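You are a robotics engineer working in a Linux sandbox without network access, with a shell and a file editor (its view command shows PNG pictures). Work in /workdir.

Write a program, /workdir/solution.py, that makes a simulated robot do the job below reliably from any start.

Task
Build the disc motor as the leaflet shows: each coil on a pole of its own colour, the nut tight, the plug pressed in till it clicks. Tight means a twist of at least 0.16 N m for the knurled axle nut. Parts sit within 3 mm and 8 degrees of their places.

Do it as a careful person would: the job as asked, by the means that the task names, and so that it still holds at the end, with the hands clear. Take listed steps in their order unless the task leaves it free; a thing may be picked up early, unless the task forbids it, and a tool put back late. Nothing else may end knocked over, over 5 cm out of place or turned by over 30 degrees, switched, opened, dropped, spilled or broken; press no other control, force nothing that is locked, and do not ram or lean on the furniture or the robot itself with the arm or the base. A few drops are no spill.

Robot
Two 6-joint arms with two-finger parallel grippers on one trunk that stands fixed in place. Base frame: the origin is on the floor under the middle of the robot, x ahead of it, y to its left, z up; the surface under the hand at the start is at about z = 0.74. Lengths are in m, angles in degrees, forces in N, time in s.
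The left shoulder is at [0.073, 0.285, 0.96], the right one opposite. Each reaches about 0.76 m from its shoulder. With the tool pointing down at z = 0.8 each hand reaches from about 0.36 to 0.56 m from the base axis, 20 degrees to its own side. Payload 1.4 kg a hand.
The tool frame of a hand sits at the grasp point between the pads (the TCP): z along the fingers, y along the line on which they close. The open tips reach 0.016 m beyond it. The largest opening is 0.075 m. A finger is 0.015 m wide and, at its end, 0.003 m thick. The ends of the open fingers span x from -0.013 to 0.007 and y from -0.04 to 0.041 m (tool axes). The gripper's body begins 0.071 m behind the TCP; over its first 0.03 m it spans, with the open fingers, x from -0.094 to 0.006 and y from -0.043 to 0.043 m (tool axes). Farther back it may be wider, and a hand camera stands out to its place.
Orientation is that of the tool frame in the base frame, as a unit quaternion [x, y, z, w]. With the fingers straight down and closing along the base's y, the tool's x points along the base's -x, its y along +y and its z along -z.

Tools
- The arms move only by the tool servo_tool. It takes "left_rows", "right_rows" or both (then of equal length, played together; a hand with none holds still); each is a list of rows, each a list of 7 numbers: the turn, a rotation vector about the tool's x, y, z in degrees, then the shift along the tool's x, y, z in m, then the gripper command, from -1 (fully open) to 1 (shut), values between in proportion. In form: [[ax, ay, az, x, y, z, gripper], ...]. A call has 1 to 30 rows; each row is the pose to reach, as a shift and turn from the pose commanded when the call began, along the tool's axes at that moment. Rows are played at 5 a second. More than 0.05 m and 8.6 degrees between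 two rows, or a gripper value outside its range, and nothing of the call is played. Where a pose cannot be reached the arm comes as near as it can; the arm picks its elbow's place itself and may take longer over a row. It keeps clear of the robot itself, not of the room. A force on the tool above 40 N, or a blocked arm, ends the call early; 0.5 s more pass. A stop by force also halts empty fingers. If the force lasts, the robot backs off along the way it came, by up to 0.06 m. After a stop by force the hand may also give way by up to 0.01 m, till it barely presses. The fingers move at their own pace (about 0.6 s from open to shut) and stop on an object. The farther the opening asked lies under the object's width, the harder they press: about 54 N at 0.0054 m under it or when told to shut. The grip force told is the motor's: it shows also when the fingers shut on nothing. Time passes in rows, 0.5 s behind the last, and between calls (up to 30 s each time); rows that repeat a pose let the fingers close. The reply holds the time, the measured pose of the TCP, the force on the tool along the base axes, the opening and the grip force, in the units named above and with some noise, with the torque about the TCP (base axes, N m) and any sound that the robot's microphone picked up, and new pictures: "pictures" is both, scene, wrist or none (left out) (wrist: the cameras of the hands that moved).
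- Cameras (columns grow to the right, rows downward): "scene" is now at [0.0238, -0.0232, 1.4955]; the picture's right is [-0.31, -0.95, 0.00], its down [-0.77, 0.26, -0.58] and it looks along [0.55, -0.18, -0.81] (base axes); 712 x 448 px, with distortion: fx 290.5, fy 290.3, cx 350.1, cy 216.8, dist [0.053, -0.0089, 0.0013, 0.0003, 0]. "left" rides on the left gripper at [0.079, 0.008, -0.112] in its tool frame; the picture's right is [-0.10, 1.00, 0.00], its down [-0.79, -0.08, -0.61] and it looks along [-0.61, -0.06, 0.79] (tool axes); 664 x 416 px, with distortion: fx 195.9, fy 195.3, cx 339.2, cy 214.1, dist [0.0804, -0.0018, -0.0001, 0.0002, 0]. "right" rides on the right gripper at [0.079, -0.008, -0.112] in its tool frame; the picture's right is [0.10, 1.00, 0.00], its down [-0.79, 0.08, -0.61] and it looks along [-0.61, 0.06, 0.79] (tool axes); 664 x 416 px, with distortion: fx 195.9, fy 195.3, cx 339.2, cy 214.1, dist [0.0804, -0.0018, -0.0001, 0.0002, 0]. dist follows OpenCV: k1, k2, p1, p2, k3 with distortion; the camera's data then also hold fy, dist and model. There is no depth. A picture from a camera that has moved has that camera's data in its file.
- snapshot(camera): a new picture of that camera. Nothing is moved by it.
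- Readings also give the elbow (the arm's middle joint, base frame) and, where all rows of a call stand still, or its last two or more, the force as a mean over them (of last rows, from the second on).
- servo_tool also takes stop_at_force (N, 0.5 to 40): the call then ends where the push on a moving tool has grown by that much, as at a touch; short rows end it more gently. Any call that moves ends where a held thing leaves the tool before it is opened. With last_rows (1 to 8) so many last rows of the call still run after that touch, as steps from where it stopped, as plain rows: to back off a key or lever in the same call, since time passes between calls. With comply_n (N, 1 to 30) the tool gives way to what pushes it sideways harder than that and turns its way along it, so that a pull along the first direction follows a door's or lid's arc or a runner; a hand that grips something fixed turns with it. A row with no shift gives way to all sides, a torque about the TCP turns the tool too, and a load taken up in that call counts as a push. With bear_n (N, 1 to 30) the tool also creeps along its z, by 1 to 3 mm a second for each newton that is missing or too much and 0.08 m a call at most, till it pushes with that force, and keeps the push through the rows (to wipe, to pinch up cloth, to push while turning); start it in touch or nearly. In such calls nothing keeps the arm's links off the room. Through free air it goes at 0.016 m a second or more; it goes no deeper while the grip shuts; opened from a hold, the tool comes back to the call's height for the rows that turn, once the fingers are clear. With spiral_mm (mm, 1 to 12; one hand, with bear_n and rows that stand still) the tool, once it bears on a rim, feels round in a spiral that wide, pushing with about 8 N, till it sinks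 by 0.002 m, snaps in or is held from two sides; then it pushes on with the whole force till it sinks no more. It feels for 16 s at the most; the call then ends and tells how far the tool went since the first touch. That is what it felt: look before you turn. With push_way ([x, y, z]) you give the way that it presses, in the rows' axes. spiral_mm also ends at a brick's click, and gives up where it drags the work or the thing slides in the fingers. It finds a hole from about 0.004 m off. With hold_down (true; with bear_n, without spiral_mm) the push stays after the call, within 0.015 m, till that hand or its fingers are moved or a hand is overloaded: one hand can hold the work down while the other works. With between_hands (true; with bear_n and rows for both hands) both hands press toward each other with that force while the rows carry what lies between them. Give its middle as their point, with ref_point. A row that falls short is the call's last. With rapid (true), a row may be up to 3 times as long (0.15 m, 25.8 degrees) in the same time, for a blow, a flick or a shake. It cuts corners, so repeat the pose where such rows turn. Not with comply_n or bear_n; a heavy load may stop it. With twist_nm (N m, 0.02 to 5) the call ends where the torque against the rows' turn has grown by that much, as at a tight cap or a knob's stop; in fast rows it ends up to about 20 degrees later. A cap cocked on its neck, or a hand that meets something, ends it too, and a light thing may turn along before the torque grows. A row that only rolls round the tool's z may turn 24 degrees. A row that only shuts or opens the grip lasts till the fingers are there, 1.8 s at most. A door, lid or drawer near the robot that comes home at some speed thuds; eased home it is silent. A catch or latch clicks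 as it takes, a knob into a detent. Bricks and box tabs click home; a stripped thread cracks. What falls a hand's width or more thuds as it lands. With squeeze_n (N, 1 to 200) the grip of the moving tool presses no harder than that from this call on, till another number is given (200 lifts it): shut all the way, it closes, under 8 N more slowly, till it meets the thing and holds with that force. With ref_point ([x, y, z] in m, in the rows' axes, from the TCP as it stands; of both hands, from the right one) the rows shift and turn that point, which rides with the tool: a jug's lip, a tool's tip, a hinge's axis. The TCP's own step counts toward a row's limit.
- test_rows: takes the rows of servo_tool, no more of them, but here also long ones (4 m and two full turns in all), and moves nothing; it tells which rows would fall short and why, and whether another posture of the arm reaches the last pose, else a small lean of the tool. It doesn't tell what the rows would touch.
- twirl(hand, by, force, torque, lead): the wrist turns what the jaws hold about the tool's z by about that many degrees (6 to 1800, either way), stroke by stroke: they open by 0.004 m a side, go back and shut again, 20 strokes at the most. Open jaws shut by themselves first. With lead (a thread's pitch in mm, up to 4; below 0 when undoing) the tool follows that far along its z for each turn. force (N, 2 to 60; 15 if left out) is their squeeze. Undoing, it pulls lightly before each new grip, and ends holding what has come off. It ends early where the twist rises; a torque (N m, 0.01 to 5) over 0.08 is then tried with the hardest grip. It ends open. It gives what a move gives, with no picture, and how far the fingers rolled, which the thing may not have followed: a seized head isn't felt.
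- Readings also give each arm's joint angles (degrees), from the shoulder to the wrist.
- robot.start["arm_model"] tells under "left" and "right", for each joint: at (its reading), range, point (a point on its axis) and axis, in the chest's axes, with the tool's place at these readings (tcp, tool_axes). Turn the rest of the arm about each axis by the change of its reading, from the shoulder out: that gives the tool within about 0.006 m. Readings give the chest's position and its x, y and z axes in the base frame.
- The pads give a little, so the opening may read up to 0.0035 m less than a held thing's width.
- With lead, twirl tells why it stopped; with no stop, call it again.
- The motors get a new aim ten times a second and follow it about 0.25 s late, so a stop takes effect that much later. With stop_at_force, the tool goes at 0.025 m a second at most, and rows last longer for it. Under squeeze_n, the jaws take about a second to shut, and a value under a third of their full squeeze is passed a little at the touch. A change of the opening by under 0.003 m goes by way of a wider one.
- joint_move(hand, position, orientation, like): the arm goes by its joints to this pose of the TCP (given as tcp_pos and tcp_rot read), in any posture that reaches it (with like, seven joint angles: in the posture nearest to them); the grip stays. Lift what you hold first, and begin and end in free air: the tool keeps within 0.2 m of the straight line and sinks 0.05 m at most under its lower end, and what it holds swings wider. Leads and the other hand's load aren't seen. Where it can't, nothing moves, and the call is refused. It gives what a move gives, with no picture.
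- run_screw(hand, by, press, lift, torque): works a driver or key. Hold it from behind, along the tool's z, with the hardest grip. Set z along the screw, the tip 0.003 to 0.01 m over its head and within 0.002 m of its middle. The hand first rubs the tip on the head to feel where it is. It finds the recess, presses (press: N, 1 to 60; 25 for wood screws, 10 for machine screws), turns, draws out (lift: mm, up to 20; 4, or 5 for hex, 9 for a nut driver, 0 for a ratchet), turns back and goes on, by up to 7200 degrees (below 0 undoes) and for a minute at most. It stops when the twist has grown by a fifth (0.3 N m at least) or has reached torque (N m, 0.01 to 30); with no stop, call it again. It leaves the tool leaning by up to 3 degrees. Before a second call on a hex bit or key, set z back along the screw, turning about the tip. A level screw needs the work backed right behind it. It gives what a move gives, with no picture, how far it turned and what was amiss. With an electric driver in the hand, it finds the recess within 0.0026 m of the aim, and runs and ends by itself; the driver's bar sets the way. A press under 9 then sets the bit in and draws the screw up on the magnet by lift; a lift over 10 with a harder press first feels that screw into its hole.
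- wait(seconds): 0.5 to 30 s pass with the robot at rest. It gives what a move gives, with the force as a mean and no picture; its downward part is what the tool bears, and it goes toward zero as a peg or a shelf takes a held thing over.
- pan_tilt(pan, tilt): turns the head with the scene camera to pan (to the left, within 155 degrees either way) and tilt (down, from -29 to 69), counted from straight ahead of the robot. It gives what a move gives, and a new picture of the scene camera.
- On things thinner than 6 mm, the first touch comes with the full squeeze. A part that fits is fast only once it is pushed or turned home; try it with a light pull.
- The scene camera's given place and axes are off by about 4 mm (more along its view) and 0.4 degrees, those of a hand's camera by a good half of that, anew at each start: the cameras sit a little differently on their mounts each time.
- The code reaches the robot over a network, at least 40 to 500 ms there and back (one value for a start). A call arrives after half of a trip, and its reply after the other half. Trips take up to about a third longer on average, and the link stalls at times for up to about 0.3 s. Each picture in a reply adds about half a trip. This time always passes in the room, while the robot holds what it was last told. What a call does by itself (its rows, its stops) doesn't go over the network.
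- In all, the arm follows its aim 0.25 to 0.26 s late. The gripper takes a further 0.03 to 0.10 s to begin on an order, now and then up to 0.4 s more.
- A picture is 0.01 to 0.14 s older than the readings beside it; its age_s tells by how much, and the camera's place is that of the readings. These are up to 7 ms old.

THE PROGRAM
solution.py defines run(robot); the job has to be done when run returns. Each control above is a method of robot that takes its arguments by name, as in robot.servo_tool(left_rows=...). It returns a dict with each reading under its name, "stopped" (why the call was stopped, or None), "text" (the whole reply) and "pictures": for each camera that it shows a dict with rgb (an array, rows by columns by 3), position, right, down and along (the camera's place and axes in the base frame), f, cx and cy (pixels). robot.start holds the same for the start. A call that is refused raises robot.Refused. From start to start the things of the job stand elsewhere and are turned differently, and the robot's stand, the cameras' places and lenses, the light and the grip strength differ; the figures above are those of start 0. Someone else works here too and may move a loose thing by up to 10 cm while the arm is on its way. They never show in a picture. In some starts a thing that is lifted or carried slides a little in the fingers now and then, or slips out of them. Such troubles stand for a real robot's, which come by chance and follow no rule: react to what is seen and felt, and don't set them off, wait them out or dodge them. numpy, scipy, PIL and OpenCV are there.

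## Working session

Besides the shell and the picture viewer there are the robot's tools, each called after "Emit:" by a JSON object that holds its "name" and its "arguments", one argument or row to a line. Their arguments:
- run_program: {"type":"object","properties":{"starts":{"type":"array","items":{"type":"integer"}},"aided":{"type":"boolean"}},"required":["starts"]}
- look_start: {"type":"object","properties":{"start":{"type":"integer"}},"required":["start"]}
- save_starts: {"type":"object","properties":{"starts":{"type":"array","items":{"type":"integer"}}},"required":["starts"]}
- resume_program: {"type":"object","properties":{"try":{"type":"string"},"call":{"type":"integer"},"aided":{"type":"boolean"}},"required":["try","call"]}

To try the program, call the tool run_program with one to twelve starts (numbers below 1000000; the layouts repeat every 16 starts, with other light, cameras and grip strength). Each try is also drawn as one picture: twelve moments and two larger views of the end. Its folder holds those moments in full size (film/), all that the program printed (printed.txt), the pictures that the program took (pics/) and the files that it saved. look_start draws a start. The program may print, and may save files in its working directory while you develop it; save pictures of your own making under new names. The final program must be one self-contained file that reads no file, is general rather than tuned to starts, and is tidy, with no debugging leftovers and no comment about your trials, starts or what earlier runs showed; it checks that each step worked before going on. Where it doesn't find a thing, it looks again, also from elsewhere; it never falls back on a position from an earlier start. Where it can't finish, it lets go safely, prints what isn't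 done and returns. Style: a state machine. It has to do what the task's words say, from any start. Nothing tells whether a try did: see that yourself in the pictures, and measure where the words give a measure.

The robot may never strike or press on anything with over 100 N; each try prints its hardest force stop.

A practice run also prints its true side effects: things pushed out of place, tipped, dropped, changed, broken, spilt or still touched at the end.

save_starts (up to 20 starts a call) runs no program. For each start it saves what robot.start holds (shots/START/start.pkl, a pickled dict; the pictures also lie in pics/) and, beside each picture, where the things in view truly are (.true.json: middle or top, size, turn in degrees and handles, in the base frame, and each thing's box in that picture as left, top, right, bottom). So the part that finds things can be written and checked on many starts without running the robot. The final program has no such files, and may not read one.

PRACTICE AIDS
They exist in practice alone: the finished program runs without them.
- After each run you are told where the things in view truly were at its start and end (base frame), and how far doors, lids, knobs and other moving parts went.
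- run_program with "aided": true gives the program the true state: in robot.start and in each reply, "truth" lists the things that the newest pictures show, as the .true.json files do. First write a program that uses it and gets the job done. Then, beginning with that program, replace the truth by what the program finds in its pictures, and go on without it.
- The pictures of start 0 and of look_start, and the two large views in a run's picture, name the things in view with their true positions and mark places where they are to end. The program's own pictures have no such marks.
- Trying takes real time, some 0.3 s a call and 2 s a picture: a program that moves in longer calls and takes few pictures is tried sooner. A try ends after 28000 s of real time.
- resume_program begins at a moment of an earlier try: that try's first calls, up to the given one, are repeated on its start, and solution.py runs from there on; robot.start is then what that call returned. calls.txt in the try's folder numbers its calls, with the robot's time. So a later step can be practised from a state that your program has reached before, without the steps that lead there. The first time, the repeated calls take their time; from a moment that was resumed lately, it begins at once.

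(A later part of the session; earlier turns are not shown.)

```bash
cd /workdir && cat src/e_survey.py
```

```text
# ---------------------------------------------------------------- finding things

MINT = np.array([0.82, 1.0, 0.91], np.float32)
FLAT = np.array([10 * MM, 10 * MM, 0.01 * MM, 1e-4, 1e-4, 10 * DEG])
USUAL_AREA = {"coil": 1100, "nut": 1150, "bearing": 900, "plug": 750, "collar": 400, "spacer": 190}  # square mm


def disc(radius):
    return cv2.getStructuringElement(cv2.MORPH_ELLIPSE, (2 * radius + 1, 2 * radius + 1))


def morph(mask, operation, radius):
    return cv2.morphologyEx(mask.astype(np.uint8), operation, disc(radius)) > 0


def largest_patch(mask):
    count, labels, stats, _ = cv2.connectedComponentsWithStats(mask.astype(np.uint8), connectivity=4)
    return labels == 1 + stats[1:, cv2.CC_STAT_AREA].argmax() if count > 1 else mask


def filled_hull(size, pixels):
    mask = np.zeros(size, np.uint8)
    if len(pixels):
        cv2.fillConvexPoly(mask, cv2.convexHull(np.rint(np.clip(pixels, -4000, 4000)).astype(np.int32)), 1)
    return mask > 0


def silhouette(view, shape, pose, grow=0.0):
    """The pixels that a shape's solids cover."""
    solids = [np.vstack([circle_points(20) * (radius + grow) + [x, y, z] for z in (low, high + grow)])
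              for x, y, radius, low, high in shape.cylinders]
    solids += [np.array(list(product(*zip(box[:3] - grow, box[3:] + grow)))) for box in shape.boxes]
    mask = np.zeros(view.blocked.shape, bool)
    for corners in solids:
        mask |= filled_hull(mask.shape, view.project(apply(pose, corners)))
    return mask


def tints(view):
    """Masks of the colours in a picture, judged against the bench's green."""
    def mat_like(colours):
        red, green, blue = np.moveaxis(colours, -1, 0)
        light = colours.mean(-1) + 1e-3
        return ((np.abs((green - red) / light - 0.21) < 0.085) & (np.abs((green - blue) / light - 0.11) < 0.07)
                & (light > 0.4) & ~view.blocked)

    sample = view.smooth[::3, ::3][~view.blocked[::3, ::3]]
    sample = sample[sample[:, 1] > 0.8 * np.percentile(sample[:, 1], 70)]
    greenness = (2 * sample[:, 1] - sample[:, 0] - sample[:, 2]) / (sample.sum(1) + 1)
    reference = np.median(sample[greenness >= np.percentile(greenness, 75)], 0)
    for _ in range(2):
        colours = view.smooth * (MINT / np.maximum(reference, 1))
        mat = mat_like(colours)
        reference = np.median(view.smooth[mat], 0) if mat.any() else reference
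    small = cv2.resize(np.dstack([colours[..., 1] * mat, mat]).astype(np.float32), None, fx=0.125, fy=0.125,
                       interpolation=cv2.INTER_AREA)
    small = cv2.GaussianBlur(small, (0, 0), 3)
    colours = colours / cv2.resize((small[..., 0] + 0.02) / (small[..., 1] + 0.02), tuple(view.size))[..., None]
    red, green, blue = np.moveaxis(colours, -1, 0)
    light = colours.mean(-1) + 1e-3
    plain = (np.abs(green - red) < 0.115 * light) & (green - blue < 0.05 * light) & (blue - green < 0.14 * light)
    masks = {"mat": mat,
             "red": (red > 1.45 * green) & (red > 1.3 * blue) & (red > 0.18),
             "yellow": (green > 1.35 * blue) & (red > 0.9 * green) & (red < 1.4 * green) & (red > 0.18),
             "blue": (blue > 1.25 * green) & (blue > 1.3 * red) & (blue > 0.2),
             "black": colours.max(-1) < 0.42,
             "white": (light > 0.85) & (red > 0.95 * green) & (red > 1.02 * blue) & (green < 1.3 * blue),
             "grey": plain & (light > 0.55)}
    return {name: mask & ~view.blocked for name, mask in masks.items()}


class Sighting:
    """A patch that may be a part: its tint, its place, the height it rests at, and the area it shows in square metres.

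    It is fresh if it has turned up there since the last part was mounted.
    """

    def __init__(self, tint, position, floor, area):
        self.tint, self.position, self.floor, self.area, self.fresh = tint, position, floor, area, False
        self.radius = ROTOR.radius if tint == "disc" else float(np.sqrt(area / np.pi))


def tint_of(masks, rows, columns):
    """The first tint that has its share of these pixels."""
    needs = {"blue": 0.025, "yellow": 0.1, "red": 0.14, "black": 0.3, "white": 0.2}
    return next((tint for tint, need in needs.items() if masks[tint][rows, columns].mean() > need), "steel")


def patches(view, masks, mask, floor):
    """The patches of a mask as sightings; floor(places) gives the heights of what a part would rest on."""
    def sighting(pixels):
        outline = cv2.convexHull(pixels.astype(np.float32))[:, 0]
        rays = view.rays(pixels.mean(0) + np.array([[0, 0], [1, 0], [0, 1]]))
        heights = TABLE + np.arange(110, -1, -1) * MM
        places = view.eye + np.outer((heights + 11 * MM - view.eye[2]) / rays[0, 2], rays[0])
        position = places[np.argmax(floor(places) > heights - 0.5 * MM)]
        pixel = norm(np.cross(rays[1] - rays[0], rays[2] - rays[0])) * norm(position - view.eye) ** 2
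        return Sighting(tint_of(masks, pixels[:, 1], pixels[:, 0]), position, floor(position), cv2.contourArea(outline) * pixel)

    count, labels = cv2.connectedComponents(mask.astype(np.uint8), connectivity=4)
    found = []
    for label in range(1, count):
        pixels = np.argwhere(labels == label)[:, ::-1]
        whole = sighting(pixels)
        if 1800 * MM ** 2 < whole.area < 3200 * MM ** 2 and whole.tint in CUES:
            along = (pixels - pixels.mean(0)) @ np.linalg.eigh(np.cov(pixels.T))[1][:, 1]
            found += [sighting(pixels[along < 0]), sighting(pixels[along >= 0])]
        else:
            found.append(whole)
    return found


def changes(view, before):
    """The pixels that differ between two pictures from the same place by more than a pixel's shift accounts for."""
    old = before.smooth * np.median(view.smooth / (before.smooth + 1), (0, 1))
    beyond = np.maximum(view.smooth - cv2.dilate(old, disc(1)), cv2.erode(old, disc(1)) - view.smooth)
    return morph(beyond.max(-1) > 14, cv2.MORPH_CLOSE, 2)


class Wall:
    """An upright or leaning board: the middle of its foot, the level way into it, its half width and its lean."""

    def __init__(self, foot, inward, half_width, lean=0.0):
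        self.foot, self.inward, self.half_width = foot, inward, half_width
        self.normal = UP * np.sin(lean) - inward * np.cos(lean)

    def distance(self, points):
        ahead = (points - self.foot) @ self.normal
        beside = np.abs((points - self.foot) @ np.cross(UP, self.inward)) - self.half_width
        return np.where(beside > 0, np.hypot(beside, np.maximum(ahead, 0)), np.maximum(ahead, beside))


class Chart:
    """The bench as one picture shows it from above."""

    CELL = 4 * MM
    CORNER = np.array([0.06, -1.0])
    SIZE = (270, 500)

    def __init__(self, view):
        self.view, self.masks = view, tints(view)
        self.points = self.place(np.moveaxis(np.indices(self.SIZE), 0, -1), TABLE + TRAY_TOP * MM)
        self.pixels = view.project(self.points)
        self.seen = view.shows(self.pixels) & ((self.points - view.eye) @ view.pose[:3, 2] > 0.02)
        mat = morph(self.layer(self.masks["mat"]) > 0.5, cv2.MORPH_OPEN, 1)
        self.mat = largest_patch(morph(mat, cv2.MORPH_CLOSE, 1))
        self.bench = filled_hull(self.SIZE, np.argwhere(self.mat)[:, ::-1])

    def place(self, cells, height=TABLE):
        level_part = self.CORNER + np.asarray(cells) * self.CELL
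        return np.concatenate([level_part, np.full(level_part.shape[:-1] + (1,), height)], -1)

    def cell(self, points):
        cells = np.rint((np.asarray(points)[..., :2] - self.CORNER) / self.CELL).astype(int)
        return tuple(np.moveaxis(np.clip(cells, 0, np.subtract(self.SIZE, 1)), -1, 0))

    def layer(self, mask):
        return self.view.sample(self.pixels, mask.astype(np.float32)) * self.seen

    def within(self, margin):
        """The pixels of the bench top, less a margin in cells."""
        bench = morph(self.bench, cv2.MORPH_ERODE if margin > 0 else cv2.MORPH_DILATE, abs(margin))
        return filled_hull(self.view.blocked.shape, self.pixels[bench & self.seen])

    def match(self, evidence, inside, reach, yaws):
        """The pose at which an outline holds the most evidence and has the least around it, and its score."""
        line = np.arange(-round(reach / self.CELL) - 4, round(reach / self.CELL) + 5) * self.CELL
        offsets = np.stack([*np.meshgrid(line, line, indexing="ij"), np.zeros((len(line),) * 2)], -1)
        best = (-np.inf, None)
        for yaw in yaws:
            body = inside(offsets @ turn(UP * yaw))
            rim = morph(body, cv2.MORPH_DILATE, 3) & ~body
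            score = cv2.filter2D(evidence.astype(np.float32), -1, (body / body.sum() - rim / rim.sum()).astype(np.float32))
            score[~self.bench] = -1
            if score.max() > best[0]:
                best = (float(score.max()), standing(self.place(np.unravel_index(score.argmax(), self.SIZE)), yaw))
        return best

    def find_plate(self, evidence, shape, period):
        """The best pose for the lowest box of a shape."""
        box = shape.boxes[0]
        half = (box[3:5] - box[:2]) / 2
        return self.match(evidence, lambda p: (np.abs(p[..., :2]) <= half).all(-1), norm(half),
                          np.arange(0, period, 5 * DEG))

    def find_stator(self, riders, before=None):
        """The stator's fit, where it was before or else anywhere; riders(pose) gives the parts that it carries."""
        for clutter in ([], [(CLUTTER, before)]) if before is not None else ():
            fit = fit_shape(self.view, STATOR, before, FLAT, riders(before) + clutter, (2, 1.5, 1.5))
            if fit.support > 0.62:
                return fit
        evidence = self.layer(~(self.masks["mat"] | self.masks["grey"] | self.masks["white"]))
        evidence = morph(evidence > 0.5, cv2.MORPH_CLOSE, 3) & self.bench
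        _, middle = self.find_plate(evidence, STATOR, np.pi)
        fits = []
        for yaw in np.arange(4) * np.pi / 2:
            pose = middle @ standing((0, 0, 0), yaw) @ frame(-(STATOR.boxes[0, :3] + STATOR.boxes[0, 3:]) / 2 * [1, 1, 0])
            pose, _ = seek(self.view, STATOR, pose, 6, riders(pose))
            fits.append(fit_shape(self.view, STATOR, pose, FLAT, riders(pose), (4, 3, 2, 2, 1.5, 1.5)))
        return max(fits, key=lambda fit: fit.support)

    def find_trays(self, covered):
        """The trays as pairs of shape and pose."""
        grey, trays = self.layer(self.masks["grey"] & ~covered) * self.bench, []
        for shape, period in ((COIL_TRAY, np.pi / 2), (PARTS_TRAY, np.pi)):
            score, pose = self.find_plate(grey, shape, period)
            if score > 0.5:
                pose = fit_shape(self.view, shape, pose, FLAT, reaches=(2.5, 2, 1.5)).pose
                grey *= 1 - self.layer(silhouette(self.view, shape, pose, 4 * MM))
                trays.append((shape, pose))
        return trays

    def find_disc(self, covered):
        evidence = self.layer((self.masks["grey"] | self.masks["white"]) & ~covered) * self.bench
        score, pose = self.match(evidence, lambda p: np.hypot(p[..., 0], p[..., 1]) <= ROTOR.radius, ROTOR.radius, [0])
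        pose, _ = seek(self.view, ROTOR.shape, shifted(pose, UP * ROTOR.height / 2), 6)
        fit = fit_shape(self.view, ROTOR.shape, pose, FLAT, reaches=(3, 2, 1.5))
        return [Sighting("disc", fit.pose[:3, 3], TABLE, np.pi * ROTOR.radius ** 2)] * (score > 0.4 and score + fit.support > 1.05)

    def find_walls(self):
        """The leaflet, by the foot of its white sheet, and the board behind the bench."""
        sheet = largest_patch(morph(self.masks["white"] & self.within(5), cv2.MORPH_CLOSE, 1))
        if sheet.sum() < 1000:
            return []
        outline = cv2.approxPolyDP(cv2.convexHull(np.argwhere(sheet)[:, ::-1].astype(np.float32)), 3, True)[:, 0]
        corners = self.view.on_level(outline, TABLE)
        edges = list(zip(corners, np.roll(corners, -1, 0)))
        a, b = min((edge for edge in edges if norm(edge[1] - edge[0]) > 0.25), default=edges[0],
                   key=lambda edge: norm((edge[0] + edge[1]) / 2 - self.view.eye))
        inward = unit(np.cross(UP, b - a))
        inward *= np.sign(inward @ (a - self.view.eye))
        box = self.place(cv2.boxPoints(cv2.minAreaRect(np.argwhere(self.mat).astype(np.float32))))
        middles = (box + np.roll(box, -1, 0)) / 2
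        ways = unit(middles - box.mean(0))
        back = (ways @ inward).argmax()
        return [Wall((a + b) / 2, inward, norm(b - a) / 2 + 0.005, 22 * DEG), Wall(middles[back], ways[back], 0.8)]


def likeness(view, kind, position, reach=3.0):
    """How well an upright part near this place answers the picture, from 0 to 1."""
    trace = Trace(view, kind.shape, frame(position))
    return trace.best_shift(view, reach, 0.75)[1] if len(trace) > 8 else 0.0


class Bench:
    """What is known of the bench: the motor and what it carries, the trays, the walls and the loose things."""

    def __init__(self):
        self.stator = self.surveyed = None
        self.moved = False
        self.mounted, self.assembly = [], STATOR
        self.trays, self.walls, self.sightings = [], [], []
        self.misses, self.strays = [], []
        self.chart = self.reference = None

    def riders(self, stator):
        """The mounted parts as pairs of shape and pose, with the stator in this pose."""
        return [(kind.shape, stator @ seat) for kind, seat in self.mounted]

    def motor(self):
        return [(STATOR, self.stator)] + self.riders(self.stator)

    def mount(self, seat):
        self.mounted.append((seat.kind, seat.pose))
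        self.assembly = self.assembly.joined(seat.kind.shape, seat.pose[:3, 3])
        self.misses, self.strays, self.reference = [], [], None

    def note_stray(self, kind, pose):
        """Remember a part that a hand's camera has seen where it does not belong."""
        self.strays.append(Sighting(kind.tint, pose[:3, 3], pose[2, 3] - kind.depth(pose[:3, :3]), np.pi * kind.radius ** 2))

    def floor(self, places):
        """The height of the broad top that lies under each place: the bench, a tray or the motor."""
        heights = np.full(np.shape(places)[:-1], TABLE)
        for shape, pose in self.trays + self.motor():
            local = apply(inverse(pose), places)[..., :2]
            tops = [((np.abs(local - (box[:2] + box[3:5]) / 2) < (box[3:5] - box[:2]) / 2 + 4 * MM).all(-1), box[5])
                    for box in shape.boxes[:None if shape is STATOR else 1]]
            tops += [(np.linalg.norm(local - (x, y), axis=-1) < radius, top) for x, y, radius, _, top in shape.cylinders if radius > 0.012]
            for inside, top in tops:
                heights = np.maximum(heights, np.where(inside, pose[2, 3] + top, TABLE))
        return heights

    def floors(self, sighting):
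        """The heights that a sighted part may rest at, the likeliest first."""
        around = self.floor(sighting.position + circle_points(8) * 0.014)
        return [sighting.floor, *(height for height in np.unique(around) if abs(height - sighting.floor) > 4 * MM)]

    def carries(self, position):
        """Whether this place lies over the motor."""
        local = apply(inverse(self.stator), position)[:2]
        return bool(np.all((STATOR.boxes[0, :2] < local) & (local < STATOR.boxes[0, 3:5])))

    def survey(self, view):
        """Bring everything up to date from a view of the whole bench; False if it shows no motor."""
        chart = Chart(view)
        fit = chart.find_stator(self.riders, self.surveyed)
        if fit.support < 0.5:
            return False
        change = np.inf if self.surveyed is None else displacement(self.surveyed, fit.pose)
        if change > 1.5 * MM:
            self.surveyed = fit.pose
        if change > 4 * MM or self.reference is None or displacement(self.reference.pose, view.pose, 1) > 2 * MM:
            self.reference, self.strays = view, [] if change > 4 * MM else self.strays
        self.stator, self.moved = self.surveyed, change > 5 * MM
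        self.chart, self.walls = chart, self.walls or chart.find_walls()
        covered = self.cover(view, chart.find_disc(self.cover(view)))
        self.trays = [(shape, self.facing(view, shape, pose)) for shape, pose in chart.find_trays(covered)]
        self.sightings = self.scan(chart)
        for new in self.strays + self.arrivals(chart):
            known = [old for old in self.sightings if norm((new.position - old.position)[:2]) < old.radius + 3 * MM]
            self.sightings += [new] * (not known)
            for each in known or [new]:
                each.fresh = True
        return True

    def arrivals(self, chart):
        """The patches that have changed since the reference picture and are not bare mat."""
        view = chart.view
        changed = changes(view, self.reference) & ~chart.masks["mat"] & chart.within(0)
        return [each for each in patches(view, chart.masks, changed, self.floor) if each.area > 60 * MM ** 2]

    def glance(self, view):
        """Add the loose things that only this further view shows."""
        self.sightings += [new for new in self.scan(Chart(view))
                           if all(new.tint != old.tint or norm(new.position - old.position) > 0.02 for old in self.sightings)]

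    def cover(self, view, discs=()):
        """The pixels of the motor and of these discs."""
        return np.any([silhouette(view, shape, pose, 3 * MM) for shape, pose in self.motor()]
                      + [silhouette(view, ROTOR.shape, frame(each.position), 8 * MM) for each in discs], 0)

    def missed(self, sighting):
        """How often a close look at this place has come to nothing."""
        return sum(norm(sighting.position - place) < 0.015 for place in self.misses)

    def candidates(self, kind):
        """The sightings that may be a part of this kind, the likeliest first."""
        def doubt(sighting):
            usual = np.pi * kind.radius ** 2 if kind is ROTOR else USUAL_AREA[kind.name.split()[-1]] * MM ** 2
            tint = 0 if sighting.tint == kind.tint else 2 if {sighting.tint, kind.tint} & {"steel"} else 9
            if kind is COLLAR and sighting.tint in ("white", "black"):
                tint = 2
            if sighting.tint == "red" and kind.tint == "red":
                nut = likeness(self.chart.view, NUT, sighting.position - UP * 3 * MM)
                coil = likeness(self.chart.view, COILS["red"], sighting.position)
                tint = np.clip(12 * (nut - coil - 0.07) * (-1 if kind is NUT else 1), -0.5, 1.5) + 0.5
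            looks = tint + 3 * max(abs(np.log(sighting.area / usual)) - 0.25, 0)
            if sighting.fresh:
                looks = -1.5 if self.carries(sighting.position) else min(looks, 3) - 1
            return looks + 0.9 * self.missed(sighting)

        return [each for each in sorted(self.sightings, key=doubt) if doubt(each) < 4]

    def scan(self, chart):
        view = chart.view
        found = chart.find_disc(self.cover(view))
        covered = self.cover(view, found)
        masks, ground = chart.masks, chart.masks["mat"].copy()
        coloured = np.any([masks[tint] for tint in CUES], 0)
        marked = coloured | masks["black"] | masks["white"]
        for shape, pose in self.trays:
            tray = silhouette(view, shape, pose, 4 * MM)
            ground |= tray & (masks["grey"] | self.tray_lines(view, shape, pose) & ~marked)
            for at in BEARING_PEGS if shape is PARTS_TRAY else ():
                home = apply(pose, np.r_[at, PEG_TOP] * MM) + UP * BEARING.height / 2
                if likeness(view, BEARING, home) > 0.25:
                    found.append(Sighting("steel", home, TABLE + PEG_TOP * MM, 850 * MM ** 2))
                    covered |= silhouette(view, BEARING.shape, frame(home), 4 * MM)
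        ground |= self.behind_walls(view, -0.012) & ~coloured
        loose = chart.within(1) & ~(ground | covered | self.behind_walls(view, 0.025) | view.blocked)
        near_colour = morph(coloured & loose, cv2.MORPH_DILATE, 3)
        for mask in (loose & near_colour, loose & ~near_colour):
            found += [new for new in patches(view, masks, morph(morph(mask, cv2.MORPH_CLOSE, 1), cv2.MORPH_OPEN, 1), self.floor)
                      if new.area > (70 if new.tint == "black" else 150) * MM ** 2
                      and all(norm(new.position - old.position) > old.radius + 3 * MM for old in found)]
        return [each for each in found if each.tint == "disc" or each.tint == "blue" or each.area < 3000 * MM ** 2]

    def facing(self, view, shape, pose):
        """A tray's pose with its ends the right way round: as before, or else by where the bearings are."""
        ways = [pose, pose @ standing((0, 0, 0), np.pi)]
        before = [old for old_shape, old in self.trays if old_shape is shape]
        if before:
            return max(ways, key=lambda way: way[:3, 0] @ before[0][:3, 0])
        return max(ways, key=lambda way: sum(likeness(view, BEARING, apply(way, np.r_[at, PEG_TOP + 5] * MM))
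                                             for at in BEARING_PEGS))

    def behind_walls(self, view, depth):
        mask = np.zeros(view.blocked.shape, bool)
        for wall in self.walls:
            along = np.cross(UP, wall.inward) * (wall.half_width + 0.01)
            rise = unit(np.cross(wall.normal, along))
            foot = [wall.foot + wall.inward * depth + along * step for step in np.linspace(-1, 1, 9)]
            mask |= filled_hull(mask.shape, view.project(np.vstack([foot, foot + 0.3 * rise * np.sign(rise[2])])))
        return mask

    @staticmethod
    def tray_lines(view, shape, pose):
        """The pixels of a tray's rim and pegs."""
        pegs = Shape()
        pegs.cylinders, pegs.boxes = shape.cylinders, shape.boxes[1:]
        return silhouette(view, pegs, pose, 3 * MM) | ~morph(silhouette(view, shape, pose), cv2.MORPH_ERODE, 4)


def seek(view, shape, pose, reach, others=(), masked=True, on_level=True):
    """The pose moved to where its edges lie best within reach pixels, and its score."""
    trace = Trace(view, shape, pose, others, False)
    if len(trace) < 8:
        return pose, 0.0
    shift, score = trace.best_shift(view, reach, max(1.0, reach / 14), masked)
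    middle = trace.points.mean(0)
    pixel = view.project(middle)
    if on_level:
        return shifted(pose, view.on_level(pixel + shift, middle[2]) - middle), score
    about = frame(view.eye)
    return about @ frame(rotation=swing(view.rays(pixel), view.rays(pixel + shift))) @ inverse(about) @ pose, score


def resting_ways(kind):
    """Rotations in which a part may rest, each with how far its tilt is in doubt; first those in which it stands."""
    def ways(rotation, count, doubt, period=2 * np.pi):
        return [(turn(UP * period * index / count) @ rotation, doubt * DEG) for index in range(count)]

    over, lying = turn(X_AXIS * np.pi), turn(Y_AXIS * np.pi / 2)
    if kind is ROTOR:
        return ways(np.eye(3), 1, 1.5) + ways(turn(X_AXIS * 16 * DEG), 8, 8)
    if kind is PLUG:
        return (ways(np.eye(3), 15, 1.5, np.pi) + ways(over, 12, 6, np.pi) + ways(lying, 24, 10)
                + ways(turn(X_AXIS * np.pi / 2), 24, 10))
    found = ways(np.eye(3), 1, 1.5) + ways(turn(X_AXIS * 27 * DEG), 8, 12)
    return found + (ways(lying, 10, 12, np.pi) if kind.reversible else ways(lying, 20, 12) + ways(over, 1, 10))


def agreement(view, masks, kind, fit, known):
    """A fit's support, less what the colours inside and around its outline say against it; known masks the motor."""
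    body = silhouette(view, kind.shape, fit.pose)
    inside = morph(body, cv2.MORPH_ERODE, 1) & ~view.blocked
    if inside.sum() < 30:
        return 0.0
    band = morph(body, cv2.MORPH_DILATE, 5) & ~morph(body, cv2.MORPH_DILATE, 1)
    score = fit.support * min(fit.count / 45, 1) - masks["mat"][inside].mean()
    tint = tint_of(masks, *np.nonzero(inside))
    if kind.tint in masks:
        score -= (masks[kind.tint] & ~known)[band].mean() + (masks[kind.tint][inside].mean() < 0.12)
    if tint in CUES and tint != kind.tint and masks[tint][inside].mean() > 0.3:
        score -= 1
    return float(score)


def locate(view, bench, kind, place, floors, known=None):
    """The pose of a part that rests near this place, perhaps as known, with how well it agrees with the picture."""
    masks, motor, tries = tints(view), bench.motor(), [] if known is None else [(np.inf, 5 * DEG, known)]
    pixels = float(np.clip(0.024 * view.focal[0] / norm(place - view.eye), 8, 42))
    for floor, (rotation, doubt) in product(floors, resting_ways(kind)):
        pose, score = seek(view, kind.shape, frame([*place[:2], floor + kind.depth(rotation)], rotation), pixels, motor)
        if all(shape is not kind.shape or norm((pose - own)[:3, 3]) > 8 * MM for shape, own in motor):
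            tries.append((score + 0.1 * (doubt < 5 * DEG), doubt, pose))
    best, cover = (-np.inf, None), bench.cover(view)
    for _, doubt, pose in sorted(tries, key=lambda each: -each[0])[:10]:
        pose, _ = seek(view, kind.shape, pose, 8, motor)
        fit = fit_shape(view, kind.shape, pose, [0.012, 0.012, 0.006, doubt, doubt, 15 * DEG], motor, (5, 4, 3, 2, 1.5, 1.5))
        score = agreement(view, masks, kind, fit, cover) + 0.06 * (doubt < 5 * DEG)
        best = max(best, (score, fit.pose), key=lambda each: each[0])
    return best[1], best[0]
```

```bash
cd /workdir && sed -n 1,330p src/h_job.py
```

```text
# ---------------------------------------------------------------- the job

THREAD_PITCH = 1.5 * MM
# Twists on the nut. They are well over the 0.16 N m asked for, as the joints' friction blurs the reading.
STALL, TIGHT = 0.35, 0.45
SEATED = 2.2 * MM  # a part that shows higher than this over its seat is not home
FARTHER = 0.9 * MM  # a part lies this much farther from the hand's camera than its place on the bench makes it
FIRM = 28  # the hardest push on the plug


def leaflet_steps():
    """The seats to be filled, step by step; within a step their order is free."""
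    steps = [[Seat(COILS[colour], at, POLE_FOOT, POLE_TOP, 16) for at, own in zip(POLES, POLE_COLOURS) if own == colour]
             for colour in ("red", "yellow", "blue")]
    stack = ((BEARING, 0, 24), (SPACER, 10, 20), (BEARING, 22, 12), (ROTOR, 0, 0), (COLLAR, 32, 12), (NUT, 47, 0))
    steps += [[Seat(kind, (0, 0), SHOULDER + above, SHOULDER + 32 if kind is ROTOR else AXLE_TOP, slides)]
              for kind, above, slides in stack]
    return steps + [[Seat(PLUG, SOCKET, SOCKET_FLOOR, SOCKET_TOP)]]


class Estimate:
    """A part's pose with the covariance of its twist."""

    LOOSE = np.square([4 * MM] * 3 + [5 * DEG] * 3)

    def __init__(self, pose, doubt):
        self.pose, self.doubt = pose, doubt

    def within(self, other):
        """The same estimate in the frame of another pose."""
        axes = np.kron(np.eye(2), other[:3, :3].T)
        return Estimate(inverse(other) @ self.pose, axes @ self.doubt @ axes.T)

    def measure(self, view, shape, reach, others=(), masked=True):
        """The fit close to the estimate, unless the picture speaks clearly for one farther off."""
        close = fit_shape(view, shape, self.pose, [2 * MM] * 3 + [1 * DEG] * 3, others, (3, 2, 1.5, 1.5), masked=masked)
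        start, _ = seek(view, shape, self.pose, reach, others, masked, on_level=False)
        start = shifted(self.pose, start[:3, 3] - self.pose[:3, 3])
        free = fit_shape(view, shape, start, np.diag(self.LOOSE), others, masked=masked)
        return free if free.support > close.support + 0.08 else close

    def take(self, fit, eye):
        """Weigh in a fit; how far off it lies from the eye is known only by its size, and so less well."""
        ray = np.r_[fit.pose[:3, 3] - eye, 0, 0, 0]
        noise = np.linalg.inv(fit.information + np.diag(1 / self.LOOSE)) + np.outer(ray, ray) * 0.007 ** 2
        gain = self.doubt @ np.linalg.inv(self.doubt + noise + covariance(np.eye(3), [0.1 * MM] * 3 + [1.5 * DEG] * 3))
        self.pose = nudged(self.pose, gain @ (twist_between(self.pose, fit.pose) - 0.004 * ray))
        self.doubt = self.doubt - gain @ self.doubt


def at_rest(view, kind, pose, floors):
    """The estimate of a located part, which most likely touches one of these floors and may well be flat on it."""
    flat = kind.flat(pose[:3, :3])
    is_flat = norm(turn_vector(flat @ pose[:3, :3].T)) < 6 * DEG
    rotation, tilt = (flat, 0.3 * DEG) if is_flat else (pose[:3, :3], 5 * DEG)
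    gaps = pose[2, 3] - kind.depth(rotation) - np.array(floors)
    gap = gaps[(np.abs(gaps) + 2 * MM * (gaps != gaps[0])).argmin()]
    touches = abs(gap) < 9 * MM if is_flat else gap < 3 * MM
    ray = pose[:3, 3] - view.eye
    part = Estimate(frame(pose[:3, 3] - ray * gap / ray[2] * touches, rotation),
                    covariance(np.eye(3), [0.01, 0.01, (1.5 if touches else 4) * MM, tilt, tilt, 5 * DEG]))
    part.take(part.measure(view, kind.shape, 5), view.eye)
    return part


def seated(view, bench, stator, seat):
    """The fit of a part on its seat, or hung up anywhere above it."""
    others, fits = [(STATOR, stator)] + bench.riders(stator), []
    for rise in np.arange(0, seat.travel + 2 * MM, 3 * MM):
        pose = stator @ shifted(seat.pose, UP * rise)
        trace = Trace(view, seat.kind.shape, pose, others)
        fits.append((trace.best_shift(view, 1.5, 0.75)[1] if len(trace) > 8 else 0.0, pose))
    fits = [fit_shape(view, seat.kind.shape, pose, [0.5 * MM, 0.5 * MM, 3 * MM, 1.5 * DEG, 1.5 * DEG, 2 * DEG], others, (3, 2, 1.5))
            for _, pose in fits[:1] + sorted(fits[1:], key=lambda each: -each[0])[:2]]
    for fit in fits:
        fit.support *= min(fit.count / 45, 1)
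    return max(fits, key=lambda fit: fit.support + 0.08 * (fit is fits[0]))


def pinched(kind, pose, width):
    """The poses, in the tool's frame, that a part may have once the pads have closed on it: squared up, or as it was."""
    poses = [frame(pose[:3, 3] * [1, 0, 1], pose[:3, :3])]
    if kind.round and abs(pose[1, 2]) < 0.8:
        normal = unit(Y_AXIS - pose[:3, 2] * pose[1, 2])
    else:
        normal = pose[:3, 2 if kind.round else int(width > np.mean(kind.spans))]
    squared = frame(poses[0][:3, 3], swing(normal * np.sign(normal[1]), Y_AXIS) @ pose[:3, :3])
    return [squared] + poses * bool(abs(normal[1]) < np.cos(7 * DEG))


class Job:
    """The state machine. Each state is a method that gives the next one."""

    PATIENCE = {"picks": 10, "looks": 40, "poor views": 2, "entries": 4, "searches": 3, "strokes": 60}
    SETBACKS = 8

    def __init__(self, robot):
        self.robot, self.bench = robot, Bench()
        self.arms = [Arm(robot, hand) for hand in ("left", "right")]
        self.steps = leaflet_steps()
        self.tries, self.trusted = Counter(), {}
        self.arm = self.sighting = self.part = self.pick = self.held = self.seat = self.target = self.motor = None
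        self.span, self.rise, self.aside = 0.0, 0.0, np.zeros(3)
        self.placed = self.tight = False

    @property
    def kind(self):
        return self.steps[0][0].kind

    def run(self):
        state = self.begin
        while state:
            try:
                state = state()
            except (Setback, self.robot.Refused) as trouble:
                print(f"{self.kind.name if self.steps else 'end'}: {trouble}")
                self.tries["setbacks"] += 1
                over = self.tries["setbacks"] - self.SETBACKS
                state = self.recover if over <= 0 else self.finish if over <= 2 else self.report

    # ------------------------------------------------------------ helpers

    def count(self, what):
        """Count one more try of this sort for the present part; a setback when there have been too many."""
        self.tries[what] += 1
        if self.tries[what] > self.PATIENCE[what]:
            self.tries[what] = 0
            raise Setback(f"too many {what}")

    def room(self):
        return Room(self.bench, self.sighting if self.held else None)

    def nearest_arm(self, place):
        return min(self.arms, key=lambda arm: norm(place - arm.linkage.base))

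    def travel(self, arm, pose):
        """Take an arm to a pose by a clear way, with the other one parked."""
        for other in self.arms:
            if other is not arm:
                self.park(other)
        self.drive(arm, pose)

    def park(self, arm):
        if not arm.parked:
            self.drive(arm, arm.poses(parking(arm)))
            arm.parked = True

    def drive(self, arm, pose):
        holding = self.held and arm is self.arm
        body = laden(self.span, self.kind, self.held.pose) if holding else hand_points(arm.opening)
        stops = route(arm, self.room(), pose, body)
        if stops is None:
            raise Setback("no clear way for the arm")
        if not arm.sweep(stops):
            raise Setback("the arm was stopped on its way")

    def plan(self, takers):
        self.pick = plan(self.bench, Room(self.bench, self.sighting), self.arms, takers, self.steps[0], self.part.pose)

    def holds(self):
        """Whether the fingers stand as far apart as they would on the part."""
        return min(self.kind.height, *self.kind.spans) - 5 * MM < self.arm.width < self.span + 6 * MM

    def measure_hold(self, view, *guesses):
        """The fit of the held part in the tool's frame, however it has swivelled there; a setback if it is gone."""
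        arm = self.arm
        if self.holds():
            view, motor = copy(view), [(shape, inverse(arm.pose) @ pose) for shape, pose in self.bench.motor()]
            view.pose = arm.mount
            fit = max((guess.measure(view, self.kind.shape, 12, motor, False) for guess in guesses),
                      key=lambda each: each.support)
            for angle in np.array([-60, -45, -30, -15, 15, 30, 45, 60]) * DEG if fit.support < 0.42 else ():
                swivelled = frame(ANCHOR, turn(Y_AXIS * angle)) @ frame(-ANCHOR) @ guesses[0].pose
                other = Estimate(swivelled, guesses[0].doubt).measure(view, self.kind.shape, 12, motor, False)
                fit = other if other.support > max(fit.support + 0.12, 0.5) else fit
            if fit.support > 0.27:
                return fit
        raise Setback("it is not in the fingers as it should be")

    def has_slid(self, view):
        return self.follow(self.measure_hold(view, self.held))

    def follow(self, fit, tolerance=0.8 * MM):
        """Whether the part has sunk or swivelled between the pads; if so, its pose there is brought up to date."""
        held, eye = self.held, self.arm.mount[:3, 3]
        aside = norm(np.cross(fit.pose[:3, 3] - held.pose[:3, 3], unit(held.pose[:3, 3] - eye)))
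        tilt = angle_between(fit.pose[:3, 2], held.pose[:3, 2])
        if aside < tolerance and tilt < 4 * DEG:
            return False
        sinking = np.r_[self.arm.pose[2, :3], 0, 0, 0] * 2 * aside
        swivel = np.r_[np.cross(Y_AXIS, held.pose[:3, 3] - ANCHOR), Y_AXIS] * 2 * tilt
        loose = 0.5 * MM + 0.3 * aside
        held.doubt = (held.doubt + np.outer(sinking, sinking) + np.outer(swivel, swivel)
                      + covariance(np.eye(3), [loose, 0.5 * MM, loose] + [0.5 * DEG] * 3))
        held.take(fit, eye)
        return True

    def carried(self):
        return self.arm.pose @ self.held.pose

    def over_mouth(self, height):
        """The part's pose with its foot this far above the mouth of its seat."""
        pose = frame([*self.target[:2, 3], self.seat.pose[2, 3] + self.seat.travel + height], self.target[:3, :3])
        return shifted(self.motor @ pose, self.aside)

    def miss(self, height=0.0):
        """The way from the carried part to that pose."""
        return (self.over_mouth(height) - self.carried())[:3, 3]

    def sunk(self):
        return self.miss()[2]

    def lower(self, depth, radii):
        """Let the part down in stages, this far past the mouth. Where it is held up, circle to feel for the way."""
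        arm = self.arm
        free, leeway, untried, stuck = arm.trail, 6 * MM, [], -np.inf
        while self.sunk() < depth - 1.5 * MM and "snap" not in arm.heard:
            pressure, drift = (arm.trail - free)[2], self.miss() * [1, 1, 0]
            steer = unit(drift) * np.clip(norm(drift) - 1.5 * MM, 0, leeway)
            leeway -= norm(steer)
            if pressure >= 3.2 * MM and self.sunk() > stuck + 5 * MM:
                untried, stuck = list(radii), self.sunk()
            if pressure < 3.2 * MM:
                if arm.glide(shifted(arm.command, steer - UP * min(depth - self.sunk(), 6.5 * MM - pressure)), 0.004)["stopped"]:
                    break
            elif untried:
                arm.circle(shifted(arm.command, steer), untried.pop(0) * MM)
                if (arm.trail - free)[2] < pressure - 1.5 * MM:
                    arm.glide(shifted(arm.command, 0.7 * (arm.trail - free) * [1, 1, 0] - UP * 2 * MM))
            else:
                break

    def lift_off_motor(self):
        """Raise the held part straight up, clear of the axle."""
        clear = TABLE + (AXLE_TOP + 15) * MM + self.kind.depth(self.carried()[:3, :3])
        self.arm.move(shifted(self.arm.pose, UP * max(clear - self.carried()[2, 3], 5 * MM)), 0.008)

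    def let_go(self, play, rise):
        arm = self.arm
        arm.play([arm.reading] * 3, self.span + play)
        self.held = None
        arm.move(shifted(arm.pose, way_out(arm.pose) * rise))

    def put_down(self, goal):
        """Put the held part on the bench. False if this goal is not within reach."""
        arm = self.arm
        for _ in range(3):
            tool = inverse(self.held.pose)
            cost, index = goal.best(arm, self.room(), tool, self.span)
            if not np.isfinite(cost):
                return False
            self.travel(arm, shifted(goal.poses[index], UP * goal.rises[index]) @ tool)
            if self.tries["setbacks"] > self.SETBACKS / 2 or not self.has_slid(arm.look()):
                break
        arm.move(shifted(goal.poses[index], -UP * 3 * MM) @ inverse(self.held.pose), 0.006)
        self.let_go(PICK_PLAY, 0.05)
        return True

    def unhand(self):
        """Free the working hand and lift it clear; what it still holds goes on the bench."""
        arm = self.arm
        if not arm or not self.held and self.room().clearance(arm.pose[None], hand_points(arm.width))[0] > 0.012:
            return
        if self.held:
            arm.play([arm.reading] * 2)
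        if self.held and arm.width > 6 * MM:
            if self.bench.carries(self.carried()[:3, 3]):
                self.lift_off_motor()
            for spot in free_spots(self.bench, self.room(), self.kind, [arm]):
                if self.put_down(upright_goal(self.kind, spot, azimuth_of(spot - arm.linkage.base), anyhow=True)):
                    return
        self.let_go(max(PICK_PLAY, arm.opening - self.span), max(0.01, min(0.06, TABLE + 0.17 - arm.pose[2, 3])))

    def look_at_seat(self):
        """The fit of the part that should be on the present seat; its height over the seat is noted."""
        arm, seat = self.arm, self.seat
        view = arm.look()
        stator = arm.sight(view, self.bench, [(self.kind.shape, self.bench.stator @ shifted(seat.pose, UP * self.rise))])
        if stator is None:
            return None
        fit = seated(view, self.bench, stator, seat)
        if fit.support < 0.3:
            return None
        self.motor, self.rise = stator, (inverse(stator) @ fit.pose)[2, 3] - seat.pose[2, 3]
        return fit

    def swing_back(self):
        """Open on the nut and go to the start of the next stroke. Gives the tool's poses along that stroke."""
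        arm = self.arm
        self.count("strokes")
        nut = self.motor @ shifted(self.seat.pose, UP * max(self.rise, 0))
        path = stroke(arm, self.room(), nut, [grasp.tool for grasp in side_grasps(NUT, range(0, 60, 5))], 128)
        if len(path) < 3:
            raise Setback("the nut is out of reach")
        arm.opening = self.span + PICK_PLAY
        if norm(twist_between(arm.pose, path[-1])[:3]) > 0.02:
            self.travel(arm, shifted(path[0], UP * 0.035))
            arm.move(path[0], 0.007)
        else:
            back = [arm.aim_for(pose) for pose in path[::-1]]
            arm.play([arm.command, *steps_between(arm.command, back[0]), *back[1:], back[-1]])
        return path

    # ------------------------------------------------------------ states

    def begin(self):
        for arm in self.arms:
            arm.sweep([tucked(arm.linkage.backward(arm.reading)[0]), tucked(parking(arm)[0]), parking(arm)])
            arm.parked = True
        return self.survey

    def survey(self):
        """With the arms out of the way, look over the whole bench."""
        for arm in self.arms:
            self.park(arm)
        self.sighting = None
        if not any(self.bench.survey(View(self.robot.pan_tilt(pan=pan, tilt=tilt)["pictures"]["scene"]))
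                   for pan, tilt in ((0, 60), (-15, 55), (15, 55), (0, 50))):
            raise Setback("the motor is not in view")
        for arm in self.arms:
            if self.bench.moved and arm.hand in self.trusted:
                arm.misreading = self.trusted[arm.hand]
            self.trusted[arm.hand] = copy(arm.misreading)
        return self.carry if self.held else self.verify if self.placed else self.choose

    def calibrate(self):
        """Teach the arm where it truly is, from a few views of the motor."""
        arm = self.arm
```

```bash
cd /workdir && sed -n 330,620p src/h_job.py
```

```text
        arm = self.arm
        self.count("looks")
        arm.opening = WIDEST
        for heading in np.roll((0, -30, 30, -15, 15), 1 - self.tries["looks"]):
            for pose in viewpoints(arm, self.room(), apply(self.bench.stator, UP * 0.03), 0.26, [heading]):
                self.travel(arm, pose)
                if arm.sight(arm.look(), self.bench) is None or arm.calibrated:
                    return self.survey
        raise Setback("the hand's camera cannot be placed")

    def choose(self):
        """Pick out the likeliest sighting of the next part."""
        candidates = self.bench.candidates(self.kind)
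        if not candidates:
            return self.search
        self.sighting, self.tries["close looks"] = candidates[0], 0
        self.part = Estimate(frame([*self.sighting.position[:2], self.sighting.floor + self.kind.height / 2]), np.eye(6))
        self.plan(self.arms)
        return self.inspect

    def search(self):
        """The part shows nowhere: look to both sides with the head, then all over the motor with a hand."""
        bench, kind = self.bench, self.kind
        self.count("searches")
        for pan in (50, -50):
            bench.glance(View(self.robot.pan_tilt(pan=pan, tilt=55)["pictures"]["scene"]))
        if bench.candidates(kind):
            return self.choose
        arm = self.arm = self.nearest_arm(bench.stator[:3, 3])
        if not arm.calibrated:
            return self.calibrate
        arm.opening = WIDEST
        for pose in viewpoints(arm, self.room(), apply(bench.stator, UP * 0.03), 0.2, (-35, 35)):
            self.travel(arm, pose)
            view = arm.look()
            arm.sight(view, bench)
            for place in apply(bench.stator, np.array(list(product(range(-80, 121, 40), range(-80, 81, 40), [0]))) * MM):
                pose, score = locate(view, bench, kind, place, [bench.floor(place)])
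                if score > 0.6:
                    bench.note_stray(kind, pose)
        bench.misses = []
        return self.survey

    def inspect(self):
        """Look at the part from close by; where that came to nothing before, look from another side."""
        bench, place = self.bench, self.part.pose[:3, 3]
        arm = self.arm = self.pick.arm or self.nearest_arm(place)
        if not arm.calibrated:
            return self.calibrate
        self.count("looks")
        looked, missed = self.tries["close looks"], bench.missed(self.sighting)
        if self.pick.arm and (looked or not (missed or bench.carries(place))):
            arm.opening, poses = self.pick.grasp.opening, [self.pick.hover]
        else:
            arm.opening, poses = WIDEST, viewpoints(arm, self.room(), place, 0.14)
        if poses:
            self.travel(arm, poses[missed % len(poses)])
            view, floors = arm.look(), bench.floors(self.sighting)
            if bench.carries(place):
                arm.sight(view, bench, [(self.kind.shape, self.part.pose)])
            pose, score = locate(view, bench, self.kind, place, floors, self.part.pose if looked else None)
            if score > 0.5:
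                self.sighting = min(bench.sightings, key=lambda each: norm((each.position - pose[:3, 3])[:2]) - 8 * MM * (each is self.sighting))
                self.part = at_rest(view, self.kind, pose, floors)
                self.tries["close looks"] += 1
                return self.decide
        bench.misses.append(self.sighting.position)
        return self.survey

    def decide(self):
        """Plan anew for the part as it was found. A much changed plan needs another look, but not without end."""
        arm, settled = self.arm, self.tries["close looks"] > 2
        for seat in self.steps[0]:
            offset = (self.part.pose - self.bench.stator @ seat.pose)[:3, 3]
            if norm(offset[:2]) < 4 * MM and self.kind is not PLUG and offset[2] < (seat.travel + SEATED if self.kind is NUT else SEATED):
                self.seat, self.rise, self.placed, self.span = seat, offset[2], True, self.kind.spans[0]
                return self.verify
        self.plan([arm] if settled else self.arms)
        if not self.pick.arm:
            self.bench.misses.append(self.sighting.position)
            return self.survey
        change = twist_between(arm.pose, self.pick.hover)
        if self.pick.arm is not arm or norm(change[:3]) > 0.04 or norm(change[3:]) > 35 * DEG:
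            if not settled:
                return self.inspect
            self.travel(arm, self.pick.hover)
        return self.grasp if self.pick.pull is None else self.drag

    def drag(self):
        """Bear on the rim of the part's bore with the shut fingers and draw it within reach."""
        arm, pick, force = self.arm, self.pick, 9 if self.kind is ROTOR else 3
        self.count("picks")
        arm.opening = 0
        arm.move(shifted(pick.tool, UP * 0.025))
        arm.glide(arm.aim_for(shifted(pick.tool, UP * 6 * MM)), 0.008)
        arm.settle(shifted(pick.tool, UP * 4 * MM), 1.5 * MM, 2 * MM)
        way = steps_between(pick.tool, shifted(pick.tool, pick.pull), 3 * MM)
        arm.play([arm.aim_to_bear(pick.tool, force * share) for share in np.linspace(0, 1, 6)]
                 + [arm.aim_to_bear(pose, force) for pose in [pick.tool, *way, way[-1]]])
        arm.move(shifted(arm.pose, UP * 0.04))
        return self.survey

    def grasp(self):
        arm, pick = self.arm, self.pick
        self.count("picks")
        arm.opening = pick.grasp.opening
        arm.move(shifted(pick.tool, way_out(pick.tool) * 0.035))
        arm.glide(arm.aim_for(pick.tool), 0.007)
        if norm(twist_between(arm.pose, pick.tool)[:3]) > 7 * MM:
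            raise Setback("the fingers met something")
        arm.settle(pick.tool, 1.5 * MM, 1.5 * MM)
        arm.grip(0, 2)
        self.span = pick.grasp.span
        if not self.holds():
            raise Setback("the fingers have not closed on it")
        before = Estimate(frame(self.part.pose[:3, 3], pick.part[:3, :3]), self.part.doubt).within(arm.pose)
        before.pose[:3, 3] += unit(before.pose[:3, 3] - arm.mount[:3, 3]) * FARTHER
        doubt = before.doubt + covariance(np.eye(3), [0.6 * MM] * 3 + [0.7 * DEG] * 3)
        guesses = [Estimate(pose, doubt * (4 if pick.goal else 1)) for pose in pinched(self.kind, before.pose, arm.width)]
        self.held = guesses[0]
        if self.bench.carries(self.part.pose[:3, 3]):
            self.lift_off_motor()
        else:
            arm.move(shifted(arm.pose, way_out(arm.pose) * 0.04), 0.01)
        fit = self.measure_hold(arm.look(), *guesses)
        self.held, self.span = min(guesses, key=lambda guess: displacement(guess.pose, fit.pose)), arm.width + 2.2 * MM
        if not self.follow(fit, 3 * MM):
            self.held.take(fit, arm.mount[:3, 3])
        return self.relay if pick.goal else self.carry

    def relay(self):
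        """Put the part where it can be taken anew."""
        if not self.put_down(self.pick.goal):
            raise Setback("it cannot be set down as it is held")
        return self.survey

    def carry(self):
        """Bring the part high over its seat."""
        arm, tool = self.arm, inverse(self.held.pose)
        goal = motor_goal(self.bench.stator, self.steps[0])
        cost, index = goal.best(arm, self.room(), tool, self.span)
        if not np.isfinite(cost):
            raise Setback("it cannot be put in place as it is held")
        pose = goal.poses[index]
        if self.kind is NUT:
            pose = [*stroke(arm, self.room(), pose, [tool], 80) @ self.held.pose, pose][0]
        self.target, self.seat, self.aside = inverse(self.bench.stator) @ pose, goal.seats[index], np.zeros(3)
        self.travel(arm, shifted(pose, UP * goal.rises[index]) @ tool)
        return self.align

    def align(self):
        """Line the part up a little above the mouth of its seat, by pictures that show both."""
        arm, before = self.arm, self.bench.stator
        self.count("looks")
        view, held = arm.look(), self.held.pose
        if self.has_slid(view) and angle_between(held[:3, 2], self.held.pose[:3, 2]) > 8 * DEG:
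            self.lift_off_motor()
            return self.carry
        self.motor = arm.sight(view, self.bench, [(self.kind.shape, self.carried())])
        if self.motor is None:
            self.count("poor views")
            return self.survey
        if self.bench.stator is not before:
            return self.carry
        miss = twist_between(self.carried(), self.over_mouth(self.seat.poise + 1 * MM))
        if norm(miss[:2]) < 4.5 * MM and abs(miss[2]) < 6 * MM and norm(miss[3:]) < 1.5 * DEG:
            return self.enter
        arm.move(self.over_mouth(self.seat.poise) @ inverse(self.held.pose))
        return self.align

    def enter(self):
        """Steer the part into the mouth. The hand keeps sinking meanwhile, so that its friction stays the same."""
        arm, seat = self.arm, self.seat
        self.count("entries")
        for attempt in range(3):
            for height in (*np.arange(-self.sunk() - 12 * MM, 9 * MM, -12 * MM), 6 * MM, 3 * MM, 1 * MM):
                arm.glide(shifted(arm.command, self.miss(height)))
            if attempt == 2 or norm(self.miss()[:2]) < (1.2 + 0.3 * attempt) * MM:
                break
            arm.glide(shifted(arm.command, UP * 12 * MM))
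        arm.heard = ""
        self.lower(self.over_mouth(0)[2, 3] - (self.motor @ self.target)[2, 3], (2, 3.5) if self.kind in (NUT, PLUG) else (2, 3.5, 5))
        if self.kind is NUT:
            return self.start_thread if self.sunk() > 2.2 * MM else self.withdraw
        if self.kind is PLUG:
            return self.press if self.sunk() > 1.5 * MM else self.withdraw
        return self.release if self.sunk() > seat.travel - seat.slides - 3.5 * MM else self.withdraw

    def withdraw(self):
        """Lift the part out of the mouth, and aim a little to another side for the next try."""
        arm = self.arm
        arm.move(shifted(arm.pose, UP * (self.sunk() + self.seat.poise + 5 * MM)), 0.006)
        bearing = (0, 180, 0, 90)[self.tries["entries"] % 4] * DEG
        self.aside = level(azimuth_of(arm.pose[:3, 2] - arm.pose[:3, 0]) + bearing) * 1.5 * MM
        return self.align

    def press(self):
        """Push the plug on until it clicks."""
        arm = self.arm
        for _ in range(8):
            if "snap" in arm.heard:
                return self.release
            if arm.force[2] > FIRM or arm.glide(shifted(arm.command, -UP * 3 * MM), 0.002)["stopped"]:
                break
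        return self.release if "snap" in arm.heard else self.withdraw

    def start_thread(self):
        """Give the nut its first turn, bearing on it lightly."""
        arm, tool = self.arm, inverse(self.held.pose)
        nut = self.over_mouth(-self.sunk())
        path = stroke(arm, self.room(), shifted(nut, -UP * 3 * MM), [tool], 80)
        if len(path) < 3:
            raise Setback("the nut cannot be turned as it is held")
        arm.play([arm.aim_for(pose) for pose in [*path[1:], path[-1]]], twist_nm=STALL)
        self.rise = self.carried()[2, 3] - (self.motor @ self.seat.pose)[2, 3]
        self.held, self.placed = None, True
        return self.tighten

    def tighten(self):
        """One quick stroke on the nut: swing back, take hold and turn."""
        arm, path = self.arm, self.swing_back()
        if (self.tries["strokes"] % 4 == 1 or self.rise < 1 * MM) and self.look_at_seat() is None:
            return self.verify
        aims = [arm.aim_for(pose) for pose in path]
        stopped = arm.play([arm.command] * 2 + aims[1:] + aims[-1:], opening=0, twist_nm=STALL)["stopped"]
        self.rise -= THREAD_PITCH * abs(twist_between(path[0], arm.pose)[5]) / (2 * np.pi)
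        return self.snug if stopped or self.rise < -0.5 * MM else self.tighten

    def snug(self):
        """With the nut down on the collar, turn it in small steps until the twist is beyond doubt."""
        arm, path = self.arm, self.swing_back()
        if self.look_at_seat() is None or self.rise > SEATED:
            return self.tighten
        arm.grip(0, 2)
        axle, twists = frame(self.motor[:3, 3]), []
        for _ in range(8):
            arm.glide(axle @ standing((0, 0, 0), -3 * DEG) @ inverse(axle) @ arm.command, rest=2)
            twists.append((arm.torque + np.cross((arm.pose - axle)[:3, 3], arm.force))[2])
            if twists[-1] > TIGHT:
                break
        self.tight = twists[-1] > TIGHT or min(twists[-3:]) > STALL - 0.05
        return self.release if self.tight else self.tighten

    def release(self):
        rise = self.sunk() + self.seat.poise + 3 * MM if self.held else 0.025
        self.rise, self.placed = 0.0, True
        self.let_go(RELEASE_PLAY, rise)
        return self.verify

    def verify(self):
        """See that the part has come to sit where it belongs; if it does not show, look from other sides."""
        arm, seat = self.arm, self.seat
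        fit = self.look_at_seat()
        for heading in (0, -35, 35):
            for pose in viewpoints(arm, self.room(), apply(self.bench.stator, seat.pose[:3, 3]), 0.17, [heading]) if fit is None else ():
                arm.opening = WIDEST
                self.travel(arm, pose)
                fit = self.look_at_seat()
        if fit and self.kind is NUT and not self.tight:
            return self.tighten
        self.placed = False
        if fit is None:
            raise Setback("it is not on its seat")
        if self.rise > SEATED and self.kind is not PLUG:
            self.bench.note_stray(self.kind, self.bench.stator @ inverse(self.motor) @ fit.pose)
            raise Setback("it is hung up above its seat")
        self.bench.mount(seat)
        self.steps[0].remove(seat)
        self.steps, self.tries = [step for step in self.steps if step], Counter()
        return self.survey if self.steps else self.finish

    def recover(self):
        """After a setback, free the hand and take stock."""
        self.unhand()
        return self.survey

    def finish(self):
        if self.steps:
            self.unhand()
        for arm in self.arms:
            self.park(arm)
        return self.report

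    def report(self):
        left = [seat.kind.name for step in self.steps for seat in step]
        print("Not done: " + ", ".join(left) if left else "The motor is built.")


def run(robot):
    Job(robot).run()
```

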